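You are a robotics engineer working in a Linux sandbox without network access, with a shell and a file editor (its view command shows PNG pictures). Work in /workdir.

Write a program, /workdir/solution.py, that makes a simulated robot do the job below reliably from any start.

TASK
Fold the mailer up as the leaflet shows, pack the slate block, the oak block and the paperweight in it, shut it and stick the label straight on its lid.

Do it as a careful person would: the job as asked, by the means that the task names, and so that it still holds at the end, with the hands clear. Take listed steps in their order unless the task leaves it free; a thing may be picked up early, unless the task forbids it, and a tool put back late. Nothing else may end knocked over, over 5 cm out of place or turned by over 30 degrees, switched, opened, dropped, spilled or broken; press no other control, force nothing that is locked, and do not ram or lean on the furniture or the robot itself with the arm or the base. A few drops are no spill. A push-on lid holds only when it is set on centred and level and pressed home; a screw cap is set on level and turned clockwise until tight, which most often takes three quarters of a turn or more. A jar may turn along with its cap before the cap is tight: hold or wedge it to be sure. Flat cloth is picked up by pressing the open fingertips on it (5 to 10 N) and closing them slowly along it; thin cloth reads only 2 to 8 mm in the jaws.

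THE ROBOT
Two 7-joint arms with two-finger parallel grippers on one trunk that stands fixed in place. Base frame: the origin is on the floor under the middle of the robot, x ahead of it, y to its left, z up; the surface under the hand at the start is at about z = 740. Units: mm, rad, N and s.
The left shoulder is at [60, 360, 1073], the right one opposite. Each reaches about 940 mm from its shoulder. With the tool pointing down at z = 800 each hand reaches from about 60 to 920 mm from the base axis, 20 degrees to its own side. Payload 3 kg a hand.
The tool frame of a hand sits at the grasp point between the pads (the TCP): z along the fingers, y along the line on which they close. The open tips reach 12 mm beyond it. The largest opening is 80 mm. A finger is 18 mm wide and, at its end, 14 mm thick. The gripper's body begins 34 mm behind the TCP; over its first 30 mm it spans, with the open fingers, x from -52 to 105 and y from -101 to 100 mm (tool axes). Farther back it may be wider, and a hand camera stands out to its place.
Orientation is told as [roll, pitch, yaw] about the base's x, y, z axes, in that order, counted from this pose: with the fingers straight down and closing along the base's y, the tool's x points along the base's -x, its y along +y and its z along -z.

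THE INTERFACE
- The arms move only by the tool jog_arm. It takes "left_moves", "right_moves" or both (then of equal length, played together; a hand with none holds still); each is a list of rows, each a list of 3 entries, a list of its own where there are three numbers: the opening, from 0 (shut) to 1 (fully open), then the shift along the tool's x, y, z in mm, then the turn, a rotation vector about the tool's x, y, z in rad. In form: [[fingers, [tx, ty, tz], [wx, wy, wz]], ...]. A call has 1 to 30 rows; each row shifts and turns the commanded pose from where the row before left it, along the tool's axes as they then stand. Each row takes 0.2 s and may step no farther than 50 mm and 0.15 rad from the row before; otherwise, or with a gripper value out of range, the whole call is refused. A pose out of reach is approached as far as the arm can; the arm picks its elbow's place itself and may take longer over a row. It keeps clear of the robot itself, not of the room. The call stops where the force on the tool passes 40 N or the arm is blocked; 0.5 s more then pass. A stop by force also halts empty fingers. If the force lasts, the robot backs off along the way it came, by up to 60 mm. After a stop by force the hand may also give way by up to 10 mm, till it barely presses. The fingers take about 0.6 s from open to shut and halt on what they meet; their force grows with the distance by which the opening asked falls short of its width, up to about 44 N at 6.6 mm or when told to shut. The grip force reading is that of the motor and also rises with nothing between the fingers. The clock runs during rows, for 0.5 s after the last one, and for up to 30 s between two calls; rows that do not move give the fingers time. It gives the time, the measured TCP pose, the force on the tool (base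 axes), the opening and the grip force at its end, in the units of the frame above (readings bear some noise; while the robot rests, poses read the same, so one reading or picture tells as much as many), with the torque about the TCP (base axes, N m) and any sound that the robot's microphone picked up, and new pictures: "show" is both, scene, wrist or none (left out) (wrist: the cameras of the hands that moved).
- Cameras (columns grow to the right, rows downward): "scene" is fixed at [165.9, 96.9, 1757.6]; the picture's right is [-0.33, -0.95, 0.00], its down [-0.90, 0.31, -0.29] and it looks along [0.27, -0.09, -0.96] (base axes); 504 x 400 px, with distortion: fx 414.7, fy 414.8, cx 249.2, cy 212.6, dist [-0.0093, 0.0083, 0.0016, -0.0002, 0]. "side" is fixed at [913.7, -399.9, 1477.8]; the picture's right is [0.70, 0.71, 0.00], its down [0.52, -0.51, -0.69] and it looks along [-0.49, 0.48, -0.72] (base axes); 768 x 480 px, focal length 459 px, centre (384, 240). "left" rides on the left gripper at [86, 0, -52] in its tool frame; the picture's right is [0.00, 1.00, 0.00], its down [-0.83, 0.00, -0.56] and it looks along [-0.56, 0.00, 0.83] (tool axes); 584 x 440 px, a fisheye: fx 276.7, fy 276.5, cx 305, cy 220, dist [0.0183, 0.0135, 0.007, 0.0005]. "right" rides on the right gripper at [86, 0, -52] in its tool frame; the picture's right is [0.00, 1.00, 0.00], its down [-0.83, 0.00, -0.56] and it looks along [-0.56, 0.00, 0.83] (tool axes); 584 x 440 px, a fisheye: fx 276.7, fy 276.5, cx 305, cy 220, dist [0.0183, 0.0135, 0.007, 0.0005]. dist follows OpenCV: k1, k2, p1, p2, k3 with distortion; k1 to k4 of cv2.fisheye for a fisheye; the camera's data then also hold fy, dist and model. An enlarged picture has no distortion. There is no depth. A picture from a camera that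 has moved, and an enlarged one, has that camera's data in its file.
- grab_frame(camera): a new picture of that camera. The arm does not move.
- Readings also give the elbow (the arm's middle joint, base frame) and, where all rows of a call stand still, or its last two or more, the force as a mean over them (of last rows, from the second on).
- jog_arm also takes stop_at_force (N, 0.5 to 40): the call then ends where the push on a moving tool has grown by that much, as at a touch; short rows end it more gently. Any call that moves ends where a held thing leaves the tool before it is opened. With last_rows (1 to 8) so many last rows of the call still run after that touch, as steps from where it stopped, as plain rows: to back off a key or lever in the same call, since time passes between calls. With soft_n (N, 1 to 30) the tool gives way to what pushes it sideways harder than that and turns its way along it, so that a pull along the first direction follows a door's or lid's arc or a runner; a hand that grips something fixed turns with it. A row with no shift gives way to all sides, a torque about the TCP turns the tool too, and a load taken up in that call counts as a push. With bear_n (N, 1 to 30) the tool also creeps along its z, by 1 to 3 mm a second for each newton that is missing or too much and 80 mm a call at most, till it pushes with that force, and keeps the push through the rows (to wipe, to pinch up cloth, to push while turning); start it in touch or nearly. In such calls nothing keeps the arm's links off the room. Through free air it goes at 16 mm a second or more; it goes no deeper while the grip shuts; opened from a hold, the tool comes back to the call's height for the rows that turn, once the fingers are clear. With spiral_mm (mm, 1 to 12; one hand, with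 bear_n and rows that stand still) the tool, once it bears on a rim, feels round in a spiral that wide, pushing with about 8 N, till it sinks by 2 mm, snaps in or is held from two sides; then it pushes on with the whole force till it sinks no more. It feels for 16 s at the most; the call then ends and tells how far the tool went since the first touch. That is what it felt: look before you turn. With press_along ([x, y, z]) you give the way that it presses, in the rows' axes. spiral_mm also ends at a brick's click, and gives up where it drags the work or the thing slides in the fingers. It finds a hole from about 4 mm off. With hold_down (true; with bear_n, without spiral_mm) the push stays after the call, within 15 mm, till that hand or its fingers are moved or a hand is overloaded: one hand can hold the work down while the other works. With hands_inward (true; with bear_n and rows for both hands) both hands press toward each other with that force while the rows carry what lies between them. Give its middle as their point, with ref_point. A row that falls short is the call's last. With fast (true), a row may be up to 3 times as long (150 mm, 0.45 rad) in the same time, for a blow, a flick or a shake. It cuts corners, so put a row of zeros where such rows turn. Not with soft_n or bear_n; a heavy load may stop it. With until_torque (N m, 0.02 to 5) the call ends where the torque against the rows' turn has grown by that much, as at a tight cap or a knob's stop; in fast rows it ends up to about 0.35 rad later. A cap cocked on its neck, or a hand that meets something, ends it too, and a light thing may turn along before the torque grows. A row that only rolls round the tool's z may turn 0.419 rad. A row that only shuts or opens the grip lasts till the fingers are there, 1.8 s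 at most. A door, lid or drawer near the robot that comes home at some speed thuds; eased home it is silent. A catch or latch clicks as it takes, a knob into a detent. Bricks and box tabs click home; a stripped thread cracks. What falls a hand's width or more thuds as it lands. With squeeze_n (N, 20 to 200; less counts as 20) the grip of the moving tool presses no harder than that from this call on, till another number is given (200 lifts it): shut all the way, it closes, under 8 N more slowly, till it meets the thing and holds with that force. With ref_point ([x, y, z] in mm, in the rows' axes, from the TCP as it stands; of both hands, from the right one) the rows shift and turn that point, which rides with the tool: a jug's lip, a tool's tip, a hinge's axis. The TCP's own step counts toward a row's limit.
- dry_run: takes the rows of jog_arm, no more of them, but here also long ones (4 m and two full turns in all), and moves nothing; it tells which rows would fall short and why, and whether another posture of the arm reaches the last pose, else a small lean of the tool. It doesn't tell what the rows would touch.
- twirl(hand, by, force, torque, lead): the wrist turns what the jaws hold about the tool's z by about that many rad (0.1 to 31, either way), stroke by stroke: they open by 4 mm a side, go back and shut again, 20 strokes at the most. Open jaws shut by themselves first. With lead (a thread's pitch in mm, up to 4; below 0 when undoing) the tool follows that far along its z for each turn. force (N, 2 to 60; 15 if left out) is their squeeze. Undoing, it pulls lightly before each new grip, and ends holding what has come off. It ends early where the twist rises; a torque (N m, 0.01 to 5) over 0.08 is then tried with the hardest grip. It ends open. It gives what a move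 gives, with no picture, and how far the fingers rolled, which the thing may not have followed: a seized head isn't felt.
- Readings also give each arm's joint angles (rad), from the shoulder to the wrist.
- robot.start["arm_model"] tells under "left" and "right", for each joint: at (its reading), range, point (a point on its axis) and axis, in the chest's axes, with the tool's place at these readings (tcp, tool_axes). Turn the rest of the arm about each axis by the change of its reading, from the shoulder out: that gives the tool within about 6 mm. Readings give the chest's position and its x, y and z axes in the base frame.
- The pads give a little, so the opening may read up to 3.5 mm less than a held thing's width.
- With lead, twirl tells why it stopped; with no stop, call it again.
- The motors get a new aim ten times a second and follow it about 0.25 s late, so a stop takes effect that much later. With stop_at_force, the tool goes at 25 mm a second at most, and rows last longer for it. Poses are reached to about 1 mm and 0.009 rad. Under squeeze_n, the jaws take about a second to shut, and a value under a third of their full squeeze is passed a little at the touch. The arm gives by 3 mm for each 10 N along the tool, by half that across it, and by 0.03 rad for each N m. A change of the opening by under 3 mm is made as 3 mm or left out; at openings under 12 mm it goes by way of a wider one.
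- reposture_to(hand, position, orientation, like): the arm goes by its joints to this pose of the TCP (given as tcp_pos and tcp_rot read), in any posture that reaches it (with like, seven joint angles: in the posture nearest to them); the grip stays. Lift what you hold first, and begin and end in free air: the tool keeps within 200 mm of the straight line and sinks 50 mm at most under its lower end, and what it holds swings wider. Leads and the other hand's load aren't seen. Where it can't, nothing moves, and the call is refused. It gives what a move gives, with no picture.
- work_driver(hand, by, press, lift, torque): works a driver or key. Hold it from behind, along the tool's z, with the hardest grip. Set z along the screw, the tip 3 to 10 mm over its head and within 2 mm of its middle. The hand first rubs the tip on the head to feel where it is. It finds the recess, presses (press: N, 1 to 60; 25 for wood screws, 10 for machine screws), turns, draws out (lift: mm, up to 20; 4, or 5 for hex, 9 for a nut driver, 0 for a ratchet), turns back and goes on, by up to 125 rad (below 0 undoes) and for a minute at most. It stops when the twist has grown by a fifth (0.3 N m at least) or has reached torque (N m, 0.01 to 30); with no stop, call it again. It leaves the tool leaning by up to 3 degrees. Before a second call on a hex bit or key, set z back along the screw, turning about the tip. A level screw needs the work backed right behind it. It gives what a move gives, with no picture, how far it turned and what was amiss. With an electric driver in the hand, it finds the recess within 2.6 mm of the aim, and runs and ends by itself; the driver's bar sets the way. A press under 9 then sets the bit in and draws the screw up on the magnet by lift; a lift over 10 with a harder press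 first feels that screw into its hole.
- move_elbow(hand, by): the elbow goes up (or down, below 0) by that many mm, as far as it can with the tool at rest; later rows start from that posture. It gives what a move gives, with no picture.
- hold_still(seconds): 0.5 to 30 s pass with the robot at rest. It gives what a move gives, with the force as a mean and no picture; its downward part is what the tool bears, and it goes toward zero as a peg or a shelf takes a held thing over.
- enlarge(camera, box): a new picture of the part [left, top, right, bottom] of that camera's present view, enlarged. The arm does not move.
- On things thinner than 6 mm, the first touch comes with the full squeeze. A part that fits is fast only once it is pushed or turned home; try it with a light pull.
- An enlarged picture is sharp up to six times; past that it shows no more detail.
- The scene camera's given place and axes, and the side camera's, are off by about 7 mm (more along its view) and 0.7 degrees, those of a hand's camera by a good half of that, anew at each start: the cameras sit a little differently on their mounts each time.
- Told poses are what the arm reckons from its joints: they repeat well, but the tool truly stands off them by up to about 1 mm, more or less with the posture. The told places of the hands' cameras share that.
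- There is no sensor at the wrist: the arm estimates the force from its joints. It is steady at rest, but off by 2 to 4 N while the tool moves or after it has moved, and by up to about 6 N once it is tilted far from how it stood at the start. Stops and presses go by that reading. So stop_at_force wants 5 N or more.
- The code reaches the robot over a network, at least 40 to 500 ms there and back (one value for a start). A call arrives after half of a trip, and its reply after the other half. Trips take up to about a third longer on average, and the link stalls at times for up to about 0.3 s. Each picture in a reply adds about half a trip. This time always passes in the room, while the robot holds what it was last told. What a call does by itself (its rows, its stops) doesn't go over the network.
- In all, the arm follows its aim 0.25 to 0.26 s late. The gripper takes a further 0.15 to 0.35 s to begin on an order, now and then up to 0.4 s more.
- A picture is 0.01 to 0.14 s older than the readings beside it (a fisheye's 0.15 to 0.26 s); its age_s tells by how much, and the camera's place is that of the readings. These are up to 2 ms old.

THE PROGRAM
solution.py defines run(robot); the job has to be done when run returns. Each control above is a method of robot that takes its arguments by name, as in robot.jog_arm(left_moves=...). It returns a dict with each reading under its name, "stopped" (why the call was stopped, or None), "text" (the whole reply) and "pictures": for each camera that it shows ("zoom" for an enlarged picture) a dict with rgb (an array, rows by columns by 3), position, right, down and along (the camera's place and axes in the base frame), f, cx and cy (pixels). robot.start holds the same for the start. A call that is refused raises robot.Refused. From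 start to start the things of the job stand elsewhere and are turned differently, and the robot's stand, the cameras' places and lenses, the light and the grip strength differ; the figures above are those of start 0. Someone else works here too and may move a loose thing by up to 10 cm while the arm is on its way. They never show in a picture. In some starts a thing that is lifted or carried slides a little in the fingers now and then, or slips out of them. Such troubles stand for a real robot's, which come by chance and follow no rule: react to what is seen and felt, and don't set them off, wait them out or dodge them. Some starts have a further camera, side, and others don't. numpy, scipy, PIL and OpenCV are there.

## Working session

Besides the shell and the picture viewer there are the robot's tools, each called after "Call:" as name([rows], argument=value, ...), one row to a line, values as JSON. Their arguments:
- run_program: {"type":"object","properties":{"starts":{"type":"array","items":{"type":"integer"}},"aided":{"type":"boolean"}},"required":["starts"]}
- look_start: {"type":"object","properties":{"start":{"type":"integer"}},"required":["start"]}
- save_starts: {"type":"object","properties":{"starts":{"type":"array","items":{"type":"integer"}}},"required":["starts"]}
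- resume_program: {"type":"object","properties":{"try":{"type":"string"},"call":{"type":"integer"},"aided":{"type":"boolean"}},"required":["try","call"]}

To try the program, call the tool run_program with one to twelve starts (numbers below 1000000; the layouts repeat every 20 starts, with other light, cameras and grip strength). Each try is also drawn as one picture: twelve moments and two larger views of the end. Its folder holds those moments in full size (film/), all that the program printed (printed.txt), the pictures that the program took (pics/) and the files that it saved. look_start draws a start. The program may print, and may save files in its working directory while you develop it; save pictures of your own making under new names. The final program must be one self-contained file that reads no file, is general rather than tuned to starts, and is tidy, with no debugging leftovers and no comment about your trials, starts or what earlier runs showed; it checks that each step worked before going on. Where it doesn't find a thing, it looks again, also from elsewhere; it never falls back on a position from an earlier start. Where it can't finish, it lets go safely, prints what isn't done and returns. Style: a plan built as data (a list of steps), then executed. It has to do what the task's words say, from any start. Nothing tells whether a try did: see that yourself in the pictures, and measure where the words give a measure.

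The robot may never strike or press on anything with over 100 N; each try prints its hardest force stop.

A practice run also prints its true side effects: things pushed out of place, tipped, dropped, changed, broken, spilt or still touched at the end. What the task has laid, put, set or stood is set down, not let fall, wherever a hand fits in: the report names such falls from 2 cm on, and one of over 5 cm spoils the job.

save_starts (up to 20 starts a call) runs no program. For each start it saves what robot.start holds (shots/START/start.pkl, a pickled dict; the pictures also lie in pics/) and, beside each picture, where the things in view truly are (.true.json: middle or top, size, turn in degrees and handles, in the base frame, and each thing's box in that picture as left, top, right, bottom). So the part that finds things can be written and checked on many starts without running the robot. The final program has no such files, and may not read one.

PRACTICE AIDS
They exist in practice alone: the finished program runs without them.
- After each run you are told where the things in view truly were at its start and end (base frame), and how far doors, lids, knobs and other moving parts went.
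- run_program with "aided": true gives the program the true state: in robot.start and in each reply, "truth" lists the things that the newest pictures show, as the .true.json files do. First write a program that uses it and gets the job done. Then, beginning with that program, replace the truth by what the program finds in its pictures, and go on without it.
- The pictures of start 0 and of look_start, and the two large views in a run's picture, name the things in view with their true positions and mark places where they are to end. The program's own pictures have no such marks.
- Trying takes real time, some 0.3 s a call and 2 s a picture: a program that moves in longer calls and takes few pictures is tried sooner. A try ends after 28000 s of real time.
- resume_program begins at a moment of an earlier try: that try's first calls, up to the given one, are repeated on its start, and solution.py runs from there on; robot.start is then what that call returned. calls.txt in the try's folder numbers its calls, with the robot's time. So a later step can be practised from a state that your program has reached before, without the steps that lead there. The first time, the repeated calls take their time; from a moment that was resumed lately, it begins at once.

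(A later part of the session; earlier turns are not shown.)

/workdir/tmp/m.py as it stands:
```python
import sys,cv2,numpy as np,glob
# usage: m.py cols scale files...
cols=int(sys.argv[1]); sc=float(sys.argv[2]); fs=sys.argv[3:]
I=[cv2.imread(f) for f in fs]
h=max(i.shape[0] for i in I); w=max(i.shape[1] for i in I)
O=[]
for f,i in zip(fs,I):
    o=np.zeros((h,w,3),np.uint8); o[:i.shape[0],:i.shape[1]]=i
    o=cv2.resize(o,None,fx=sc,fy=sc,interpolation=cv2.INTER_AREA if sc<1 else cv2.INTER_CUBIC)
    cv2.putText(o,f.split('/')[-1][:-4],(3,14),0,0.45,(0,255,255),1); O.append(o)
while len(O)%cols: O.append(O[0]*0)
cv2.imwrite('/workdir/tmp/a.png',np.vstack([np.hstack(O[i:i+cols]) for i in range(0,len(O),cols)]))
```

View /workdir/runs/115_start308/film.png

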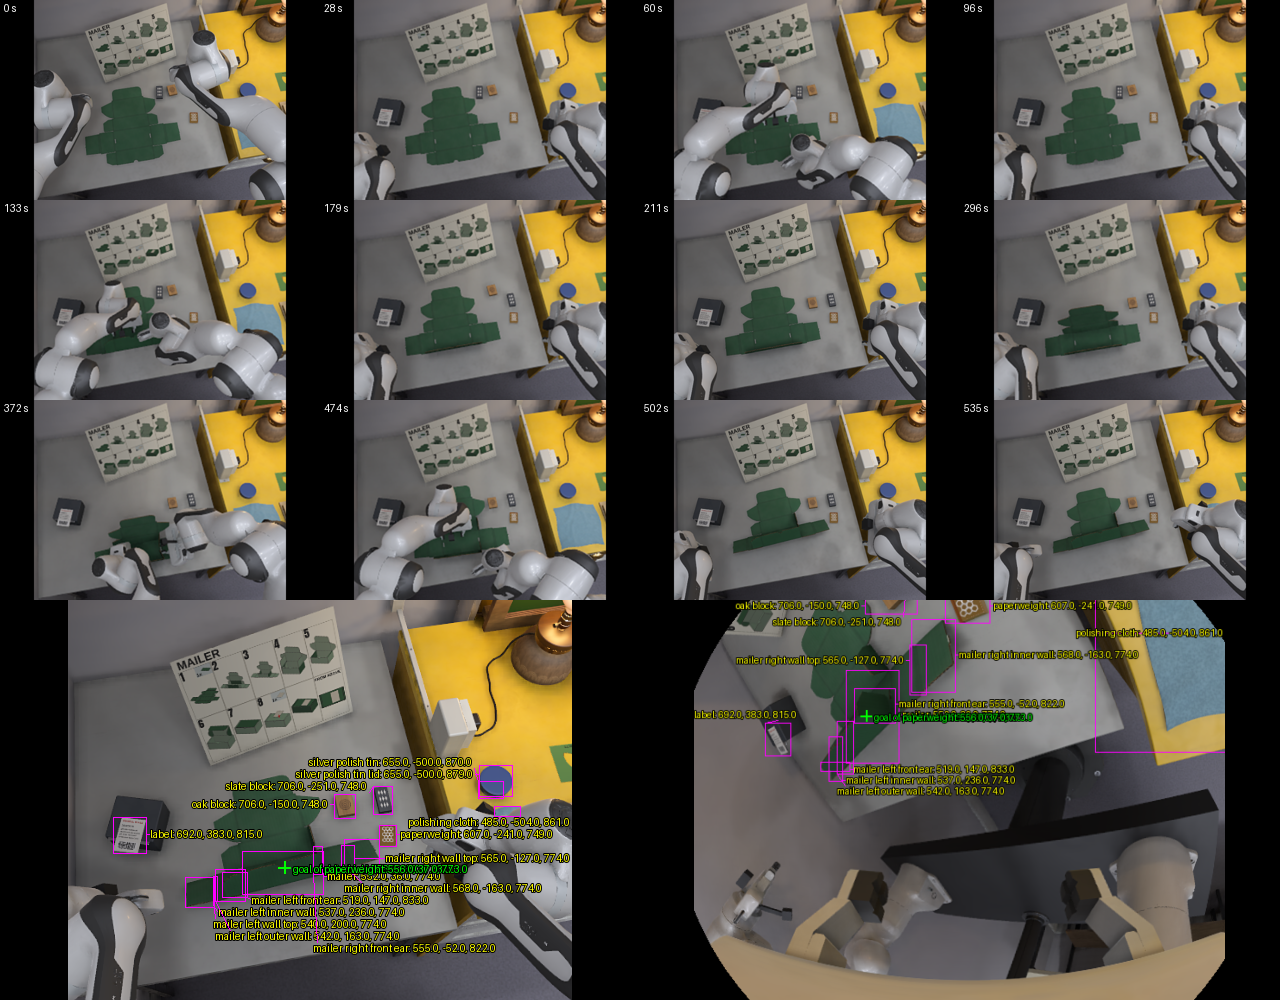

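```bash
cd /workdir; ls runs/115_start308 runs/115_start308/film; ls runs/115_start308/pics | tail -20; sed -n 200,282p runs/115_start308/calls.txt | cut -c1-100 | paste - - - 
```

```text
runs/115_start308:
calls.txt
film
film.png
pics
printed.txt
solution.py

runs/115_start308/film:
00_0s.png
01_28s.png
02_60s.png
03_96s.png
04_133s.png
05_179s.png
06_211s.png
07_296s.png
08_372s.png
09_474s.png
10_502s.png
11_535s.png
276_right.json
276_right.png
304_scene.json
304_scene.png
305_left.json
305_left.png
306_right.json
306_right.png
311_scene.json
311_scene.png
312_left.json
312_left.png
313_right.json
313_right.png
320_scene.json
320_scene.png
321_left.json
321_left.png
322_right.json
322_right.png
200 388.1 s hold_still	201 389.9 s jog_arm	202 392.6 s jog_arm
203 394.2 s jog_arm	204 395.6 s jog_arm	205 397.2 s jog_arm
206 399.1 s reposture_to	207 400.5 s jog_arm	208 402.8 s jog_arm
209 404.8 s reposture_to	210 406.8 s reposture_to	211 408.7 s reposture_to
212 411.5 s jog_arm	213 411.6 s grab_frame	214 411.7 s grab_frame
215 411.9 s grab_frame	216 416.6 s reposture_to	217 419.1 s jog_arm
218 420.8 s jog_arm	219 422.2 s jog_arm	220 423.6 s jog_arm
221 425.7 s reposture_to	222 427.6 s reposture_to	223 430.0 s jog_arm
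224 431.2 s jog_arm	225 432.7 s jog_arm	226 433.7 s jog_arm
227 435.4 s jog_arm	228 437.7 s jog_arm	229 438.5 s jog_arm
230 440.3 s jog_arm	231 442.7 s jog_arm	232 444.8 s reposture_to
233 446.6 s jog_arm	234 448.4 s reposture_to	235 450.1 s reposture_to
236 450.4 s grab_frame	237 450.6 s grab_frame	238 450.8 s grab_frame
239 459.6 s reposture_to	240 462.1 s reposture_to	241 463.9 s jog_arm
242 465.8 s reposture_to	243 467.7 s reposture_to	244 469.5 s jog_arm
245 470.7 s jog_arm	246 471.9 s jog_arm	247 473.1 s jog_arm
248 474.1 s jog_arm	249 474.9 s jog_arm	250 477.1 s jog_arm
251 479.3 s jog_arm	252 481.1 s jog_arm	253 483.4 s jog_arm
254 484.2 s jog_arm	255 486.0 s jog_arm	256 488.6 s jog_arm
257 489.4 s jog_arm	258 491.2 s jog_arm	259 493.2 s jog_arm
260 495.4 s reposture_to	261 497.6 s reposture_to	262 499.6 s reposture_to
263 501.5 s reposture_to	264 501.6 s grab_frame	265 501.8 s grab_frame
266 502.0 s grab_frame	267 508.2 s reposture_to	268 510.0 s reposture_to
269 511.7 s reposture_to	270 513.5 s reposture_to	271 513.6 s grab_frame
272 513.8 s grab_frame	273 514.0 s grab_frame	274 524.3 s reposture_to
275 526.3 s reposture_to	276 528.4 s reposture_to	277 530.5 s reposture_to
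278 532.5 s reposture_to	279 534.5 s reposture_to	280 534.6 s grab_frame
281 534.7 s grab_frame	282 534.9 s grab_frame	
```

```bash
cd /workdir; cat src/40_folds.py | sed -n 1,215p
```

```text
# ================================================================ plans for folding
# Each is written for the working hand at the mailer's +x end; the other end is its mirror image.

LOW, HIGH = 150., 300.          # heights for crossing over the flat blank and over the upright lid


def grip(hand, pose, least=.8, most=6.):
    """Shuts the jaws and makes sure that something of the right thickness is in them."""
    def check(job):
        if not least <= job.arms.width(hand) <= most:
            raise Setback(f'the {hand} jaws shut to {job.arms.width(hand):.0f} mm')
    return [move(hand, opened(pose, 0), 10, squeeze_n=200), Call(check)]


def bear_down(hand, pose, force, forward=0.):
    return [Touch(hand, pose), Press(hand, vec(0, -forward, -force))]


def let_up(hand, pose):
    return move(hand, shifted(pose, z=14), 4)


# ---------------------------------------------------------------- the front wall

def floor_hold(x, turn):
    return tip_at(vec(x, 28, BOARD), -Z, attitude(turn - 90, 33, turn + 90), FULL)


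def loosen_front(angles, holder, worker, turn, force=14.):
    """Lifts the front wall's edge off the table by the friction of a pad's corner, till the crease gives."""
    R = attitude(-65)
    corner = R @ vec(np.sign(R[1, 0]) * 8.6, finger_towards(R, -Y) * FULL / 2, 12)

    def edge(wall, overlap, z=.6):
        return on_panel('front', {'front': wall}, 78, FRONT_EDGE + overlap) - corner + z * Z, R, FULL

    def bear_on_edge(job):
        before = job.push(worker)
        job.move({worker: [edge(0, 6)]}, 1.5)
        job.offset[worker] += np.clip((force - (job.push(worker) - before) @ Y) / 1.3, -1, 10) * Y

    hold, on_floor = floor_hold(30, turn), tip_at(vec(40, -25, BOARD), -Z, R, FULL)
    return [Reach(worker, shifted(on_floor, z=7), LOW), Touch(worker, on_floor),
            move(worker, [shifted(on_floor, z=30), edge(0, -10, 30), edge(0, -10, 3)], 25),
            Reach(holder, shifted(hold, z=7), LOW), *bear_down(holder, hold, 24, 5),
            move(worker, [edge(0, -8), edge(0, -3)], 3), Call(bear_on_edge), move(worker, edge(0, 6), 1.5),
            move(worker, [edge(wall, 6) for wall in (8, 12, 20, 24, 28, 32, 36, 40)], 3),
            move(worker, [edge(30, 4), edge(20, 2), edge(14, -3), edge(14, -20), edge(14, -20, 30)], 4),
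            let_up(holder, hold)]


def raise_front(angles, holder, worker, turn, skew):
    """Gets a fingertip under the loosened wall and folds it far enough over that it springs back upright."""
    def behind(wall, overlap=None):
        R = attitude(skew * np.interp(wall, [90, 141], [25, 12]) - 90, 8, -90 if skew > 0 else -122)
        frame = panel_frame('front', {'front': wall})[0]
        edge = on_panel('front', {'front': wall}, 80 if skew > 0 else np.interp(wall, [40, 100], [35, 72]), FRONT_EDGE)
        overlap = np.interp(wall, [30, 70, 90], [6, 4, 1.5]) if overlap is None else overlap
        depth, push, finger = np.interp(wall, [8, 14, 40, 80], [5, 8, 8, 12]), frame[:, 2], finger_towards(R, -X)
        if R[:, 2] @ push >= 0:
            return tip_at(edge + depth * frame[:, 1] + overlap * push, push, R, FULL, finger)
        across = unit(np.cross(R[:, 2], np.cross(-frame[:, 1], push)))
        return tip_at(edge + depth * R[:, 2] + overlap * across, across, R, FULL, finger)

    hold = floor_hold(-40, turn)
    return [Reach(holder, shifted(hold, z=7), LOW), Reach(worker, shifted(behind(8, -10), z=6), LOW),
            *bear_down(holder, hold, 20), move(worker, [behind(8, -10), behind(8)], 3),
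            move(worker, [behind(wall) for wall in (14, 22, 30)], 4), move(worker, [behind(wall) for wall in (40, 50, 60)], 6),
            move(worker, [behind(wall) for wall in range(70, 131, 10)], 10), move(worker, behind(143), 4), Wait(8),
            move(worker, [behind(wall) for wall in range(125, 64, -15)]
                 + [shifted(behind(65), y=-10), shifted(behind(65), y=-10, z=60)], 14),
            let_up(holder, hold)]


def front_pinch(angles, x=-52, lean=25, depth=18):
    """The jaws astride the front wall, clear of the work at the +x end."""
    return (on_panel('front', angles, x, FRONT_EDGE + depth, BOARD / 2),
            rot(X, 90 - angles['front']) @ attitude(180, lean, 180), 50)


def take_front(hand, pinch, height):
    before = shifted(pinch, y=-15)
    return [Reach(hand, backed(before, 50), height), move(hand, [before, pinch], 15), *grip(hand, pinch)]


def leave_front(hand, pinch):
    before = shifted(pinch, y=-15)
    return [move(hand, pinch, 10), move(hand, [before, backed(before, 55)], 20)]


def tilted(pinch, angle, lift):
    """The pinch that tips the whole mailer up about the foot of its front wall."""
    foot, turn = vec(0, -51.5, BOARD / 2), rot(X, angle)
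    return foot + turn @ (pinch[0] - foot) + lift * Z, turn @ pinch[1], 0


def tip_up(hand, pinch, *tilts):
    return [PutBack(hand, [move(hand, opened(pinch, 0), 10, turn=.07)]),
            move(hand, [tilted(pinch, *tilt) for tilt in tilts], 15, turn=.1)]


def slide(world, side, holder, way):
    """Draws the mailer over the table by its front wall, through these places."""
    pinch = front_pinch(world.angles)
    path = [BASE.local_pose(place.seen_from(side).pose(shifted(opened(pinch, 0), z=2))) for place in way]
    return [Within(world.mailer.seen_from(side)), *take_front(holder, pinch, HIGH if world.angles['back'] > 20 else LOW),
            Within(BASE), move(holder, path, 15, turn=.07),
            Within(way[-1].seen_from(side)), move(holder, opened(pinch, 0), 4), *leave_front(holder, pinch)]


# ---------------------------------------------------------------- the back wall

def raise_back(angles, holder, worker):
    """Tips the blank up to get a finger under the tuck, then swings the back wall over by that long lever."""
    def lever(wall, bend=1., out=0):
        R = attitude(-90, np.interp(wall, [15, 60, 120], [56, 50, 40]), 0)
        chain, finger = {'back': wall, 'lid': 10 * bend, 'tuck': 2 * bend}, finger_towards(R, X)
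        edge = on_panel('tuck', chain, 77.5 + out - np.interp(wall, [60, 110], [0, 6]), np.interp(wall, [30, 70, 120], [245, 258, 250]))
        corners = list(product((-8.7, 8.7), (0, finger * 14), (0, 22)))
        return edge - support(R, corners, panel_normal('tuck', chain)) - R @ vec(0, finger * FULL / 2, -10), R, FULL

    pinch = front_pinch(angles, -30, 0, 20)
    on_floor = tip_at(vec(-45, 0, BOARD), -Z, attitude(-90, 14, 90), 50)
    on_flap = tip_at(vec(-175, 0, BOARD), -Z, attitude(180, 20, 180), 66)
    return [*take_front(holder, pinch, LOW), *tip_up(holder, pinch, (5, 30), (42, 40)),
            Reach(worker, lever(13, 0, 55), 170), move(worker, lever(13, 0), 15),
            move(holder, [tilted(pinch, 25, 25), tilted(pinch, 0, 0)], 15, turn=.1), *leave_front(holder, pinch),
            Reach(holder, shifted(on_floor, z=25), 130), move(holder, shifted(on_floor, z=7), 6), *bear_down(holder, on_floor, 16),
            move(worker, [lever(wall) for wall in (10, 16, 25, 35, 45, 55, 66)], 18),
            move(worker, [lever(50, .6), lever(38, .3), lever(28, .1)], 25), let_up(holder, on_floor),
            Reach(holder, shifted(on_flap, z=7), 130), *bear_down(holder, on_flap, 18),
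            move(worker, [lever(wall, min(1, (wall - 20) / 40)) for wall in range(40, 131, 10)], 18),
            move(worker, lever(139), 8), Wait(8),
            move(worker, [lever(wall, (wall - 75) / 60) for wall in range(130, 70, -10)] + [lever(70, 0), lever(70, 0, 70)], 25),
            let_up(holder, on_flap)]


# ---------------------------------------------------------------- the side walls

def fold_ears(angles, holder, worker):
    """Hooks each ear part of the way in, then folds both over so that they spring back square."""
    def between(x, y, opening, turn=0):
        R = attitude(180 + turn, 54, turn)
        return vec(x, y, 18) - 12 * R[:, 2], R, opening

    def hook(end, ear, radius, opening=0, turn=0):
        R, cos, sin = between(0, 0, 0, turn)[1], np.cos(np.radians(ear)), np.sin(np.radians(ear))
        point = vec(90 + radius * cos + 1.5 * sin, end * (52 - radius * sin + 1.5 * cos), 18)
        return tip_at(point, vec(-sin, -end * cos, 0), R, opening, finger_towards(R, end * Y) if opening else 0)

    def back(ear, radius):
        return hook(1, ear, radius, np.interp(ear, [0, 30, 50, 70], [66, 52, 36, 30]), np.interp(ear, [30, 90], [0, 22]))

    def front(ear, radius):
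        return hook(-1, ear, radius)

    pinch = front_pinch(angles)
    return [*take_front(holder, pinch, HIGH), Reach(worker, shifted(between(163, 27, 72), z=10), HIGH),
            move(worker, between(118, 27, 72), 15),
            move(worker, [back(*at) for at in ((0, 26), (30, 28), (50, 32), (70, 35), (92, 34))], 8),
            move(worker, [back(65, 37), back(40, 38), shifted(back(35, 38), x=40)], 15),
            move(worker, [shifted(front(0, 26), 45, -20), shifted(front(0, 26), y=-20)], 25),
            move(worker, [front(*at) for at in ((0, 26), (30, 28), (50, 30), (70, 32), (90, 30))], 8),
            move(worker, [front(65, 32), front(38, 34), shifted(front(35, 34), x=35)], 15),
            move(worker, between(150, 2, 70), 20),
            *[move(worker, between(x, 0, opening), 8)
              for x, opening in ((118, 70), (112, 50), (100, 30), (85, 20), (72, 20), (72, 40), (69, 56))],
            Wait(8), move(worker, between(72, 0, 20), 10), move(worker, [between(135, 0, 20), shifted(between(175, 0, 20), z=60)], 15),
            *leave_front(holder, pinch)]


def side_angles(outer, rolled):
    rim = min(.55 * rolled, 90)
    return {('outer', 1): outer, ('rim', 1): rim, ('inner', 1): rolled - rim}


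def raise_side(angles, holder, worker):
    """Lifts the mailer to get a pad under the side flap's end, and creases the outer wall upward."""
    def under(outer, bend=1., out=0):
        R, flap = attitude(-90, np.interp(outer, [30, 80], [40, 22]), 0), side_angles(outer, 14 * bend)
        edge = on_panel(('inner', 1), flap, FLAP_EDGE, -20) + out * X
        return (edge - support(R, [(0, 0, 0), (0, 0, 18)], panel_normal(('inner', 1), flap))
                - R @ vec(0, finger_towards(R, X) * FULL / 2, -6), R, FULL)

    pinch = front_pinch(angles)
    return [*take_front(holder, pinch, HIGH), *tip_up(holder, pinch, (20, 40)),
            Reach(worker, under(10, 0, 40), HIGH), move(worker, under(10, 0), 15), move(holder, opened(pinch, 0), 10, turn=.07),
            move(worker, [under(12, .5)] + [under(outer) for outer in (18, 30, 45, 60, 80)], 12),
            move(worker, [under(60, .6), under(40, 0), under(30, 0), under(30, 0, 35), shifted(under(30, 0, 35), z=50)], 20),
            *leave_front(holder, pinch)]


def roll_side(angles, holder, worker):
    """Rolls the inner wall over the ears and presses its tab home. Until one side is locked the back wall
    leans outward, so the holding hand then keeps it upright by the tuck."""
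    def rolling(outer, rolled):
        R, flap = attitude(-90, np.interp(rolled, [0, 90, 135], [20, 12, 0]), 0), side_angles(outer, rolled)
        push, finger = panel_normal(('inner', 1), flap), finger_towards(R, -X)
        if rolled < 20:
            return (on_panel(('inner', 1), flap, FLAP_EDGE, -22) - support(R, [(0, 0, 0), (0, -finger * 5.5, 22)], push)
                    - R @ vec(0, finger * 45.5, -10), R, 52)
        return tip_at(on_panel(('inner', 1), flap, 167.1 + np.interp(rolled, [20, 90, 135], [43, 47, 56]), -22), push, R, 52, finger)

    def cupping(outer, lean, opening):
        """For a flap that is half rolled: one pad stands it up while the other finger comes over it."""
        R = attitude(-90, lean, 0)
        top = on_panel(('outer', 1), side_angles(outer, 0), 149, -22)
        return top - R @ vec(0, finger_towards(R, X) * opening / 2, 12), R, opening

    def astride(opening, x, z=41):
        return vec(x, -22, z), attitude(-90), opening

    def press_home(job):
        """The squeeze lays the wall flat, with its tab over the slot, and the palm pushes it in as the jaws part.
        A tab that digs into the floor on the way comes free when they ease off."""
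```

```bash
cd /workdir; ls runs/115_start308/pics | grep png | tail -22 | tr '\n' ' '; sed -n 160,200p runs/115_start308/calls.txt | cut -c1-100 | paste - - - -; cd runs/115_start308/pics; python3 /workdir/tmp/m.py 3 1 $(ls $PWD/*.png | tail -18 | head -9)
```

```text
143_right.png 191_scene.png 192_left.png 193_right.png 209_scene.png 210_left.png 211_right.png 250_scene.png 251_left.png 252_right.png 274_scene.png 275_left.png 276_right.png 304_scene.png 305_left.png 306_right.png 311_scene.png 312_left.png 313_right.png 320_scene.png 321_left.png 322_right.png 160 296.7 s grab_frame	161 296.9 s grab_frame	162 312.4 s reposture_to	163 314.4 s reposture_to
164 317.0 s jog_arm	165 318.6 s jog_arm	166 320.2 s jog_arm	167 322.4 s jog_arm
168 323.2 s jog_arm	169 324.6 s jog_arm	170 326.0 s jog_arm	171 327.6 s jog_arm
172 330.1 s reposture_to	173 331.5 s jog_arm	174 332.7 s reposture_to	175 332.8 s grab_frame
176 333.0 s grab_frame	177 333.2 s grab_frame	178 337.8 s reposture_to	179 340.4 s jog_arm
180 342.1 s jog_arm	181 343.6 s jog_arm	182 345.7 s reposture_to	183 347.7 s reposture_to
184 349.7 s reposture_to	185 352.3 s jog_arm	186 353.6 s jog_arm	187 355.7 s jog_arm
188 357.6 s jog_arm	189 359.4 s jog_arm	190 362.5 s jog_arm	191 364.5 s jog_arm
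192 365.7 s jog_arm	193 367.3 s jog_arm	194 368.6 s jog_arm	195 370.1 s jog_arm
196 371.6 s jog_arm	197 372.6 s jog_arm	198 378.2 s jog_arm	199 379.5 s jog_arm
200 388.1 s hold_still			
```

View /workdir/tmp/a.png

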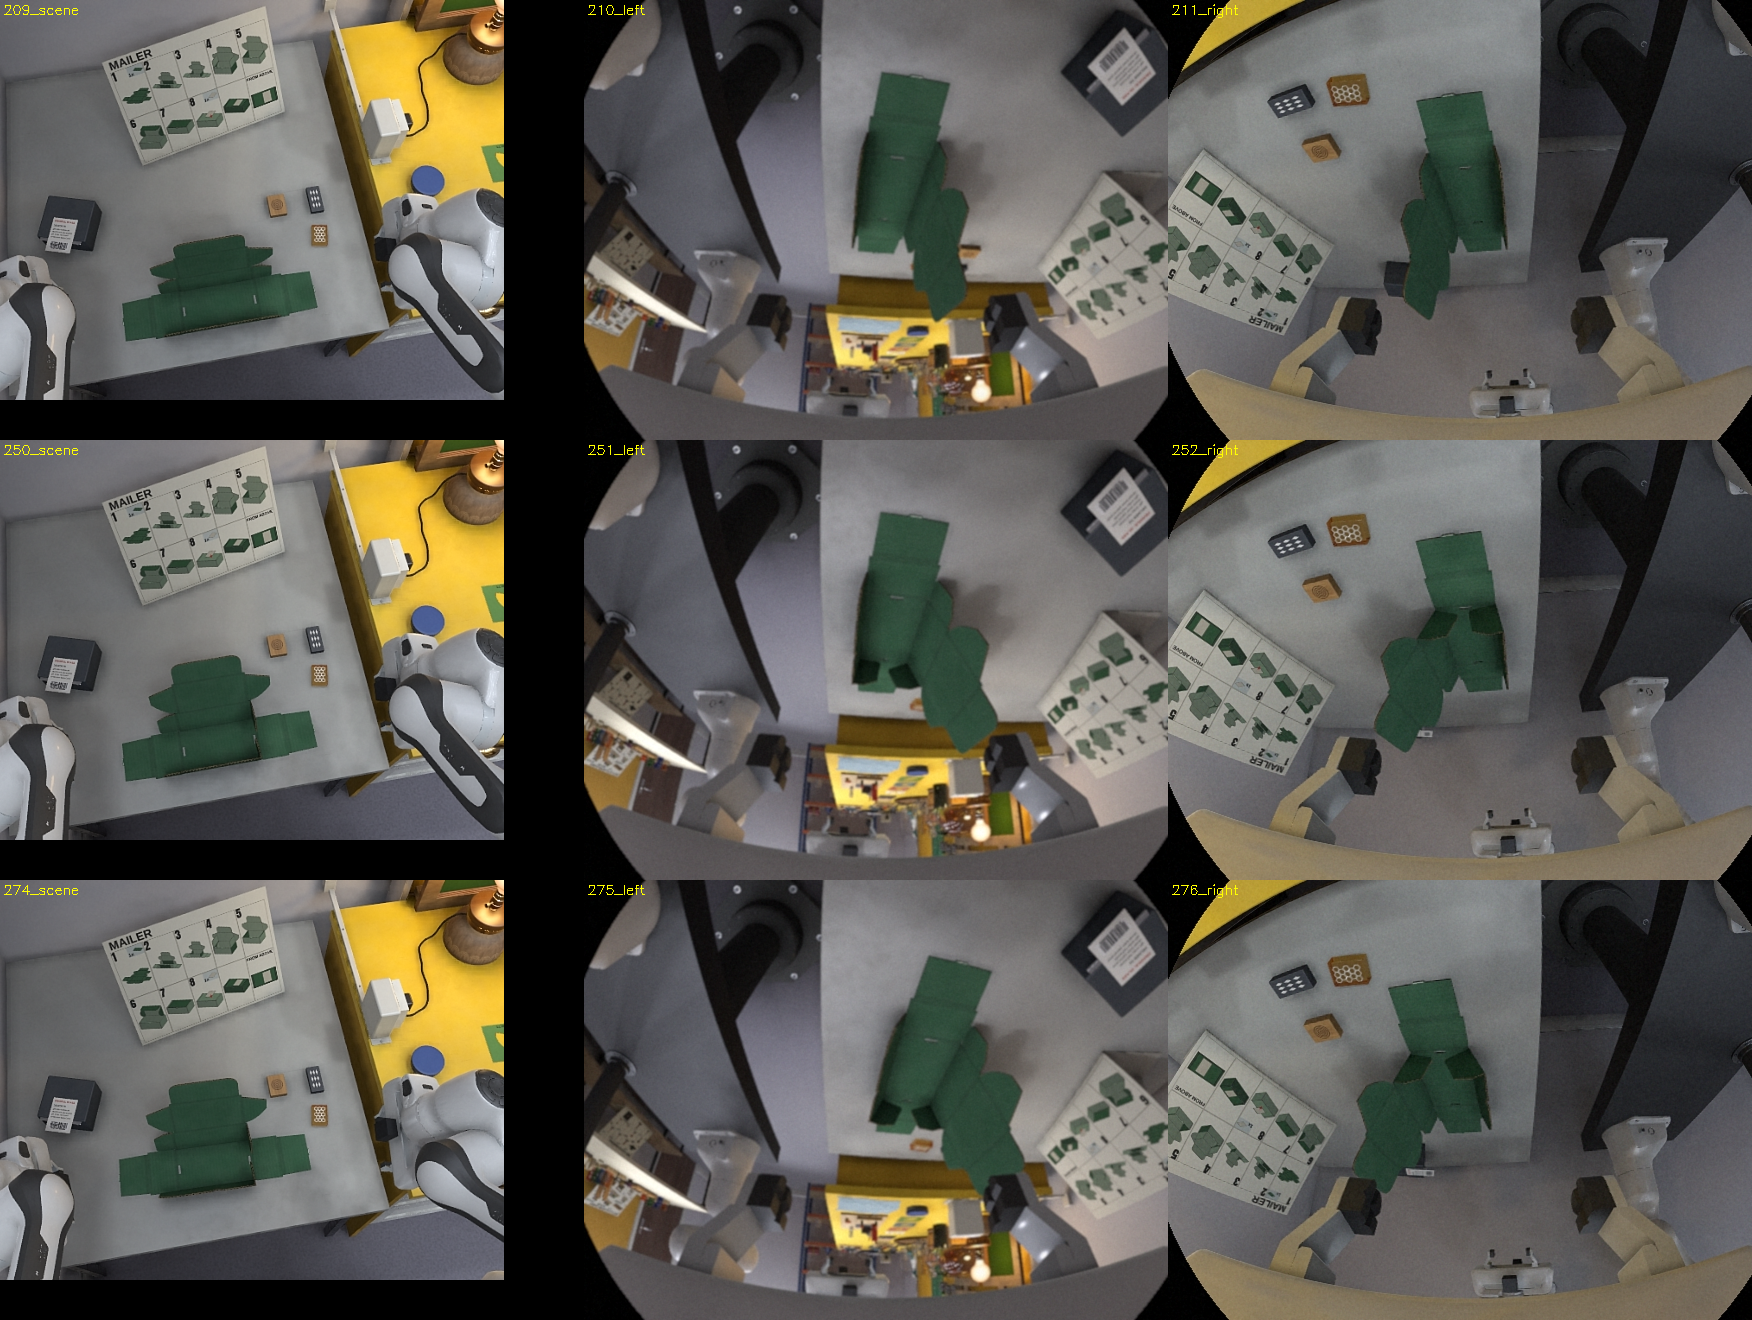

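```bash
cd /workdir; for s in 305 306 304; do ls runs/115_start$s/pics | grep png | tail -12 | tr '\n' ' '; echo; done; python3 tmp/m.py 3 1 $(for s in 305 306 304; do ls $PWD/runs/115_start$s/pics/*.png | tail -6 | head -3; done)
```

```text
655_scene.png 656_left.png 657_right.png 696_scene.png 697_left.png 698_right.png 702_left.png 709_left.png 717_right.png 766_scene.png 767_left.png 768_right.png 
605_scene.png 606_left.png 607_right.png 646_scene.png 647_left.png 648_right.png 652_left.png 659_left.png 666_right.png 709_scene.png 710_left.png 711_right.png 
635_scene.png 636_left.png 637_right.png 673_scene.png 674_left.png 675_right.png 679_left.png 686_left.png 693_right.png 740_scene.png 741_left.png 742_right.png 
```

View /workdir/tmp/a.png

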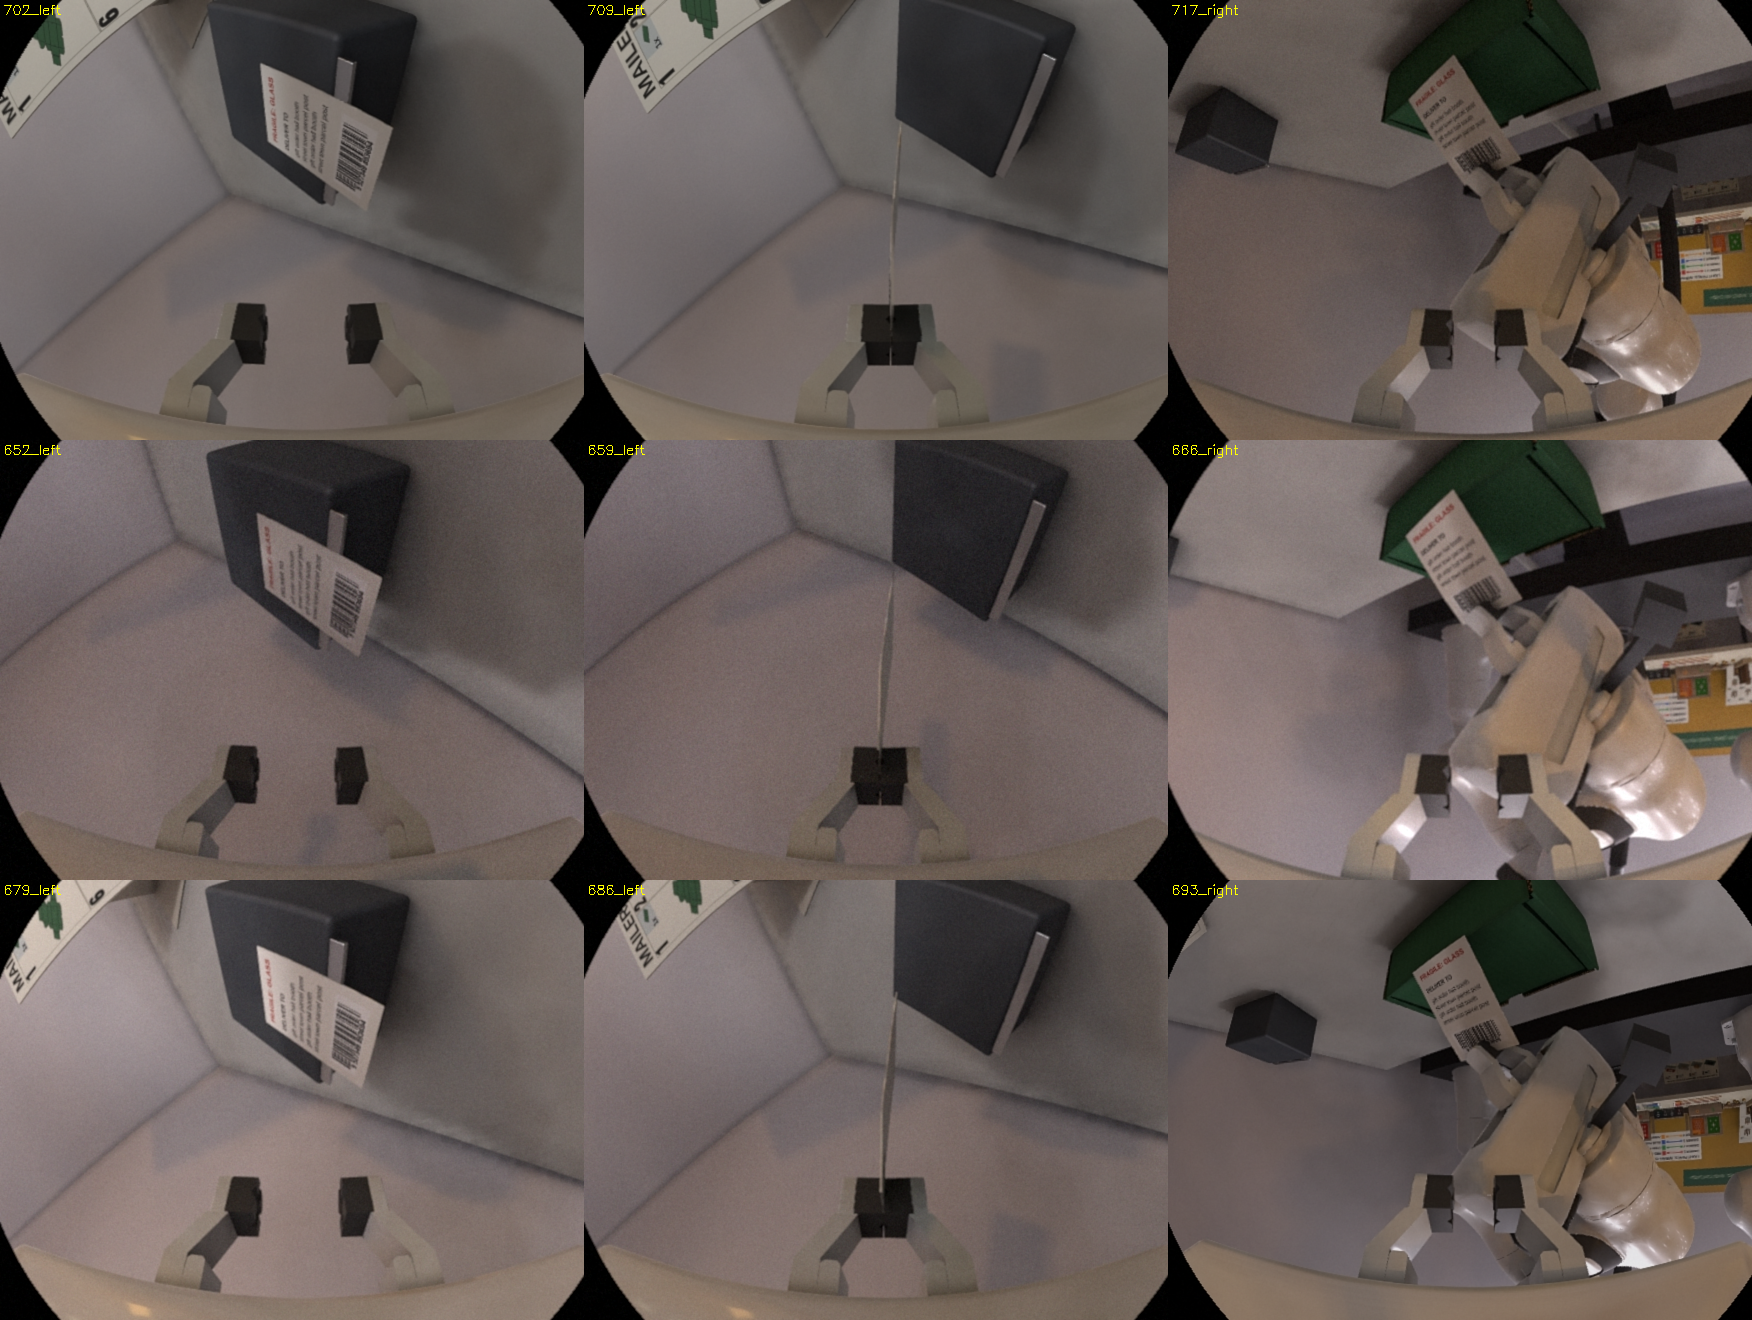

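```bash
cd /workdir; cat src/30_vision.py
```

```text
# ================================================================ pictures

CAMERAS = ('scene', *HANDS)


def ramp(values, low, high):
    return np.clip((values - low) / (high - low), 0, 1)


def closed(image, size):
    """The image with its dips filled where they are narrower than `size` pixels."""
    return cv2.morphologyEx(image, cv2.MORPH_CLOSE, np.ones((2 * round(size / 2) + 1,) * 2, np.uint8))


class View:
    """A picture, its camera, and which of its pixels are free of the robot."""

    def __init__(self, camera, picture, balls, opening, error):
        self.camera, self.rgb = camera, np.float32(picture['rgb'])
        self.told = vec(*picture['position']), np.array([picture[axis] for axis in ('right', 'down', 'along')]).T
        self.focal, self.centre = vec(picture['f'], picture.get('fy', picture['f'])), vec(picture['cx'], picture['cy'])
        self.fisheye = 'fish' in str(picture.get('model'))
        self.dist = np.zeros(5) if picture.get('dist') is None else vec(*picture['dist'])
        self.correct(error)
        self.free = np.ones(self.rgb.shape[:2], np.uint8)
        if camera in HANDS:
            down, right = np.indices(self.free.shape) - self.centre[::-1, None, None]
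            self.free[(down > 165) | (down > 66) & (abs(right) > 1.1 * opening) | (np.hypot(down, right) > 290)] = 0
        for ball, pixel in zip(balls, self.project(balls[:, :3])):
            ray = ball[:3] - self.position
            if ray @ self.axes[:, 2] > 40:
                depth = .8 * np.linalg.norm(ray) if self.fisheye else ray @ self.axes[:, 2]
                cv2.circle(self.free, tuple(map(int, pixel)), int(self.focal[0] * (ball[3] + 16) / depth), 0, -1)
        self.find_clues()

    def correct(self, error):
        """`error` is the camera's shift (mm) and turn (degrees) from its told place, in its own axes."""
        position, axes = self.told
        self.position, self.axes = position + axes @ error[:3], axes @ Rotation.from_rotvec(error[3:], degrees=True).as_matrix()

    def project(self, points):
        """The pixels of these points; far outside the picture for those that lie behind the camera."""
        local = (np.asarray(points) - self.position) @ self.axes
        plane, k = local[..., :2] / np.maximum(local[..., 2:], 1e-3), self.dist
        squared = (plane ** 2).sum(-1, keepdims=True) + 1e-12
        if self.fisheye:
            angle = np.arctan(np.sqrt(squared))
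            plane = plane * angle * np.polyval([*k[::-1], 1], angle ** 2) / np.sqrt(squared)
        else:
            tangential, near = vec(k[3], k[2]), np.minimum(squared, 1.2)
            plane = plane * (np.polyval([k[4], k[1], k[0], 1], near) + 2 * np.clip(plane @ tangential, -1, 1)[..., None]) + near * tangential
        return np.clip(plane * self.focal + self.centre, -2000, 2000)

    def pixel_size(self, points):
        return np.linalg.norm(points - self.position, axis=-1) / self.focal[0]

    def sample(self, image, points, outside=0.):
        return at_pixels(image, self.project(points), outside)

    def where_free(self, image, points):
        """The image's values at these points, and NaN where they are hidden."""
        return self.sample(np.where(self.free.reshape(self.free.shape + (1,) * (image.ndim - 2)), image, np.nan), points, np.nan)

    def table_white(self):
        """The colour of the brighter part of the table's middle or, where that is out of sight, of the picture."""
        colours = self.where_free(self.rgb, level_grid(np.arange(460, 760, 8.), np.arange(-240, 520, 8.), 0)).reshape(-1, 3)
        colours = colours[np.isfinite(colours[:, 0])]
        if len(colours) < 400:
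            colours = self.rgb[self.free > 0]
        return np.median(colours[colours[:, 0] >= np.percentile(colours[:, 0], 55)], 0)

    def find_clues(self):
        """Scales the colours so that the table is white, and works out the signs of the things."""
        linear = (self.rgb + 8) / np.float32(self.table_white() + 8)
        red, green, blue = cv2.split(linear)
        grey, size = linear.mean(2), 1.3 * (self.position[2] - TABLE) / self.focal[0]
        self.greenness, warmth = np.log(green / np.maximum(red, blue)), np.log(red / blue)
        is_green, is_warm, shade = ramp(self.greenness, .06, .2), ramp(closed(warmth, 8 / size), .15, .36), -np.log(grey)
        lit = np.log(closed(cv2.blur(grey, (5, 5)), 85 / size))
        self.pattern, self.pallor = closed(warmth, 14 / size) - warmth, np.where(is_green < .3, np.log(blue), np.nan)
        self.clues = {'green': Clue(is_green, green - np.maximum(red, blue), .03),
                      'warm': Clue(is_warm * (1 - is_green), closed(red - blue, 8 / size), .08),
                      'dark': Clue(ramp(closed((shade + lit) * (1 - is_green), 8 / size), .22, .5) * (1 - is_warm),
                                   closed(-grey, 8 / size), .08),
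                      'black': Clue(ramp(shade, .45, .8) * (1 - is_green), -grey, .08),
                      'white': Clue(1 - ramp(shade, .3, .6), closed(grey, 5 / size), .1)}


# For each pixel: how likely it shows a thing, a value that falls across the thing's outline, and the least fall that counts.
Clue = namedtuple('Clue', 'likely value least')


def at_pixels(image, pixels, outside=0.):
    grid = np.float32(pixels if pixels.ndim == 3 else pixels[None])
    values = cv2.remap(np.float32(image), grid, None, cv2.INTER_LINEAR, borderValue=(outside,) * 3)
    return values if pixels.ndim == 3 else values[0]


# ================================================================ fitting shapes to pictures

class Shape:
    """Flat faces on parts that are hinged to each other. Its state is x, y, yaw and the angle of each hinge."""

    def __init__(self, clue, faces, hinges=(), spacing=10):
        """faces: (part, corners anticlockwise as seen from outside); hinges: (parent part, pivot, axis) for the parts after the first."""
        outlines = [along_outline(corners, spacing) for _, corners in faces]
        counts = np.array([len(outline) for outline in outlines])
        self.clue, self.hinges, self.local = clue, hinges, np.vstack(outlines)
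        self.part, self.face = np.repeat([part for part, _ in faces], counts), np.repeat(np.arange(len(faces)), counts)
        self.faces = np.split(np.arange(counts.sum()), np.cumsum(counts)[:-1])
        self.next = np.concatenate([np.roll(indices, -1) for indices in self.faces])
        self.axes = np.array([Z] + [axis for _, _, axis in hinges])

    def points(self, state):
        turns = Rotation.from_rotvec(self.axes * state[2:, None], degrees=True).as_matrix()
        R, t = [turns[0]], [vec(*state[:2], TABLE)]
        for (parent, pivot, _), turn in zip(self.hinges, turns[1:]):
            R.append(R[parent] @ turn)
            t.append(t[parent] + R[parent] @ pivot - R[-1] @ pivot)
        return np.einsum('nij,nj->ni', np.array(R)[self.part], self.local) + np.array(t)[self.part]

    def draw(self, view, points):
        """The silhouette, the pixels of the points, and which of them are on faces turned to the camera."""
        pixels, mask = view.project(points), np.zeros_like(view.free)
        after = pixels[self.next]
        facing = np.bincount(self.face, pixels[:, 1] * after[:, 0] - pixels[:, 0] * after[:, 1]) > 0
        for face in np.flatnonzero(facing):
            cv2.fillPoly(mask, [np.int32(8 * pixels[self.faces[face]])], 1, shift=3)
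        return mask, pixels, facing[self.face]

    def matcher(self, views):
        """A function of the state: by how much area (mm²) the silhouettes cover the thing rather than anything else."""
        weights = [(2 * view.clues[self.clue].likely - 1) * view.free for view in views]

        def match(state):
            points, area = self.points(state), 0.
            for view, weight in zip(views, weights):
                mask = self.draw(view, points)[0]
                area += cv2.mean(weight, mask)[0] * cv2.countNonZero(mask) * view.pixel_size(vec(*state[:2], TABLE)) ** 2
            return area
        return match

    def sureness(self, views, state):
        """The share of the silhouette that shows the thing, times the share of its outline that lies on edges, in the two
        best of the views in which neither the robot nor the mailer hides it."""
        shares = []
        for view in views:
            mask, (found, _, _, tested) = self.draw(view, self.points(state))[0] * view.free, self.edges(view, state, 2)
            if tested > 4 and (self.clue == 'green' or cv2.mean(view.clues['green'].likely, mask)[0] < .3):
                shares.append(cv2.mean(view.clues[self.clue].likely, mask)[0] * len(found) / (tested + 4))
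        return np.mean(sorted(shares)[-2:] or 0)

    def edges(self, view, state, reach):
        """Looks across the silhouette, up to `reach` mm: for which points an edge is found, at which pixels,
        its normals, and how many points were in sight."""
        points, clue = self.points(state), view.clues[self.clue]
        mask, pixels, facing = self.draw(view, points)
        middle, along = (pixels + pixels[self.next]) / 2, pixels[self.next] - pixels
        length = np.linalg.norm(along, axis=1, keepdims=True) + 1e-9
        normal = along[:, ::-1] * (-1, 1) / length
        span = max(2., reach / view.pixel_size(vec(*state[:2], TABLE)))
        steps = np.arange(-span - 1.5, span + 1.6, .5)
        across = middle[:, None] + normal[:, None] * steps[:, None]
        covered = at_pixels(mask, across)
        found = np.flatnonzero(facing & (length[:, 0] > 1.5) & (at_pixels(view.free, across).min(1) > .99)
                               & (covered[:, (steps > 2) & (steps < 6)].max(1) < .5) & (covered[:, (steps < -1) & (steps > -3)].min(1) > .5))
        if not len(found):
            return found, middle[found], normal[found], 0
        profile = sum(at_pixels(clue.value, across[found] + shift * along[found, None]) for shift in (-.33, 0, .33)) / 3
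        falls, places = profile[:, :-6] - profile[:, 6:], steps[3:-3]
        peak = np.argmax(falls * (1 - .5 * (places / span) ** 2), 1)
        near = np.maximum(falls - falls[np.arange(len(found)), peak, None] / 2, 0) * (abs(places - places[peak, None]) < 2.1)
        offset, sharp = near @ places / (near.sum(1) + 1e-9), falls[np.arange(len(found)), peak] > clue.least
        return found[sharp], (middle[found] + normal[found] * offset[:, None])[sharp], normal[found[sharp]], len(found)

    def fit(self, views, state, expected, spread, reaches=(9, 5, 3), cameras=None):
        """The state whose outline lies best on the edges in the pictures, with `spread` as the doubt about the expected one.
        `cameras` holds the cameras' errors if those are to be fitted too."""
        def misses(unknowns):
            points = self.points(unknowns[:len(state)])
            middles, out = (points + points[self.next]) / 2, [(unknowns - prior) / doubt]
            for view, (found, pixels, normals, _) in zip(views, edges):
                if cameras:
                    cameras[view.camera] = unknowns[len(state):].reshape(-1, 6)[CAMERAS.index(view.camera)]
                    view.correct(cameras[view.camera])
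                miss = ((view.project(middles[found]) - pixels) * normals).sum(1)
                out.append(np.sign(miss) * np.sqrt(np.log1p(miss ** 2)) / 1.2)
            return np.concatenate(out)

        unknowns, prior, doubt = state, expected, spread
        if cameras:
            unknowns, prior = np.concatenate([state, *[cameras[camera] for camera in CAMERAS]]), np.r_[expected, np.zeros(18)]
            doubt = np.r_[spread, np.repeat([6, .6, 3, .3, 3, .3], 3)]
        for reach in reaches:
            edges = [self.edges(view, unknowns[:len(state)], reach) for view in views]
            unknowns = unknowns + least_squares(lambda change: misses(unknowns + change), 0 * unknowns, x_scale='jac', max_nfev=8, ftol=1e-3).x
            misses(unknowns)
        return unknowns[:len(state)]


def without(views, *things):
    """These views with the things, each a shape and its place, blotted out."""
    views = [copy(view) for view in views]
    for view, (shape, place) in product(views, things):
        view.free = view.free * (cv2.dilate(shape.draw(view, shape.points(state_of(place)))[0], np.ones((7, 7), np.uint8)) == 0)
    return views


def climb(match, state, steps):
    """Tries steps {index: size} up and down, then shorter ones, for as long as the match gets better."""
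    best = match(state)
    for share in (1, .35, .12):
        for _ in range(8):
            before = best
            for (index, size), sign in product(steps.items(), (1, -1)):
                other = state + sign * share * size * (np.arange(len(state)) == index)
                value = match(other)
                if value > best:
                    state, best = other, value
            if best == before:
                break
    return best, state


def best_of(results):
    return max(results, key=lambda result: result[0])


def box_shape(clue, lower, upper):
    foot = rectangle(*np.subtract(upper, lower)[:2]) + np.add(lower, upper)[:2] / 2
    sides = [[(*a, lower[2]), (*b, lower[2]), (*b, upper[2]), (*a, upper[2])] for a, b in zip(foot, np.roll(foot, -1, 0))]
    return Shape(clue, [(0, corners) for corners in [[(*corner, upper[2]) for corner in foot], *sides]], spacing=8)


def mailer_shape():
    names, faces = list(PANELS), []
    for part, (_, _, _, outline) in enumerate(PANELS.values()):
        corners = outline if cv2.contourArea(np.float32(outline), True) > 0 else outline[::-1]
        faces += [(part, [(*corner, BOARD) for corner in corners]), (part, [(*corner, 0) for corner in corners[::-1]])]
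    return Shape('green', faces, [(names.index(parent), vec(*point, BOARD / 2), axis) for parent, point, axis, _ in list(PANELS.values())[1:]])


def resting_folds():
    """The hinges that move together, by their places in the state, and the angles at which they may come to rest."""
    flap = [(outer, *rolled) for outer in range(0, 61, 10) for rolled in ((0, 0), (24, 30), (48, 62))] + [(90, 70, 105), (90, 90, 90)]
    flaps = [[3 + HINGES.index((panel, end)) for panel in ('outer', 'rim', 'inner')] for end in (1, -1)]
    single = np.setdiff1d(3 + np.arange(len(HINGES)), flaps)
    return [(indices, flap) for indices in flaps] + [([index], range(0, 111, 10)) for index in single]


def state_of(place, angles=None):
    return vec(place.x, place.y, place.yaw, *[angles[name] for name in HINGES if angles])


HINGES = list(PANELS)[1:]
MAILER = mailer_shape()
BLOCK_SHAPES = {name: box_shape('dark' if name == 'slate block' else 'warm', *block_box(name, None)[1:]) for name in BLOCKS}
FEEDER = box_shape('black', (-60, -18, 0), (60, 100, FEEDER_TOP))
LABEL, LID_LABEL = (Shape('white', [(0, np.c_[rectangle(LABEL_WIDTH, LABEL_LENGTH), np.full(4, z)])], spacing=6) for z in (FEEDER_TOP, 69))
LEAFLET = Shape('green', [(0, [rot(X, -LEAFLET_LEAN) @ (x, 0, z) for x, z in rectangle(420, 310) + (0, 150)])], spacing=30)
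```

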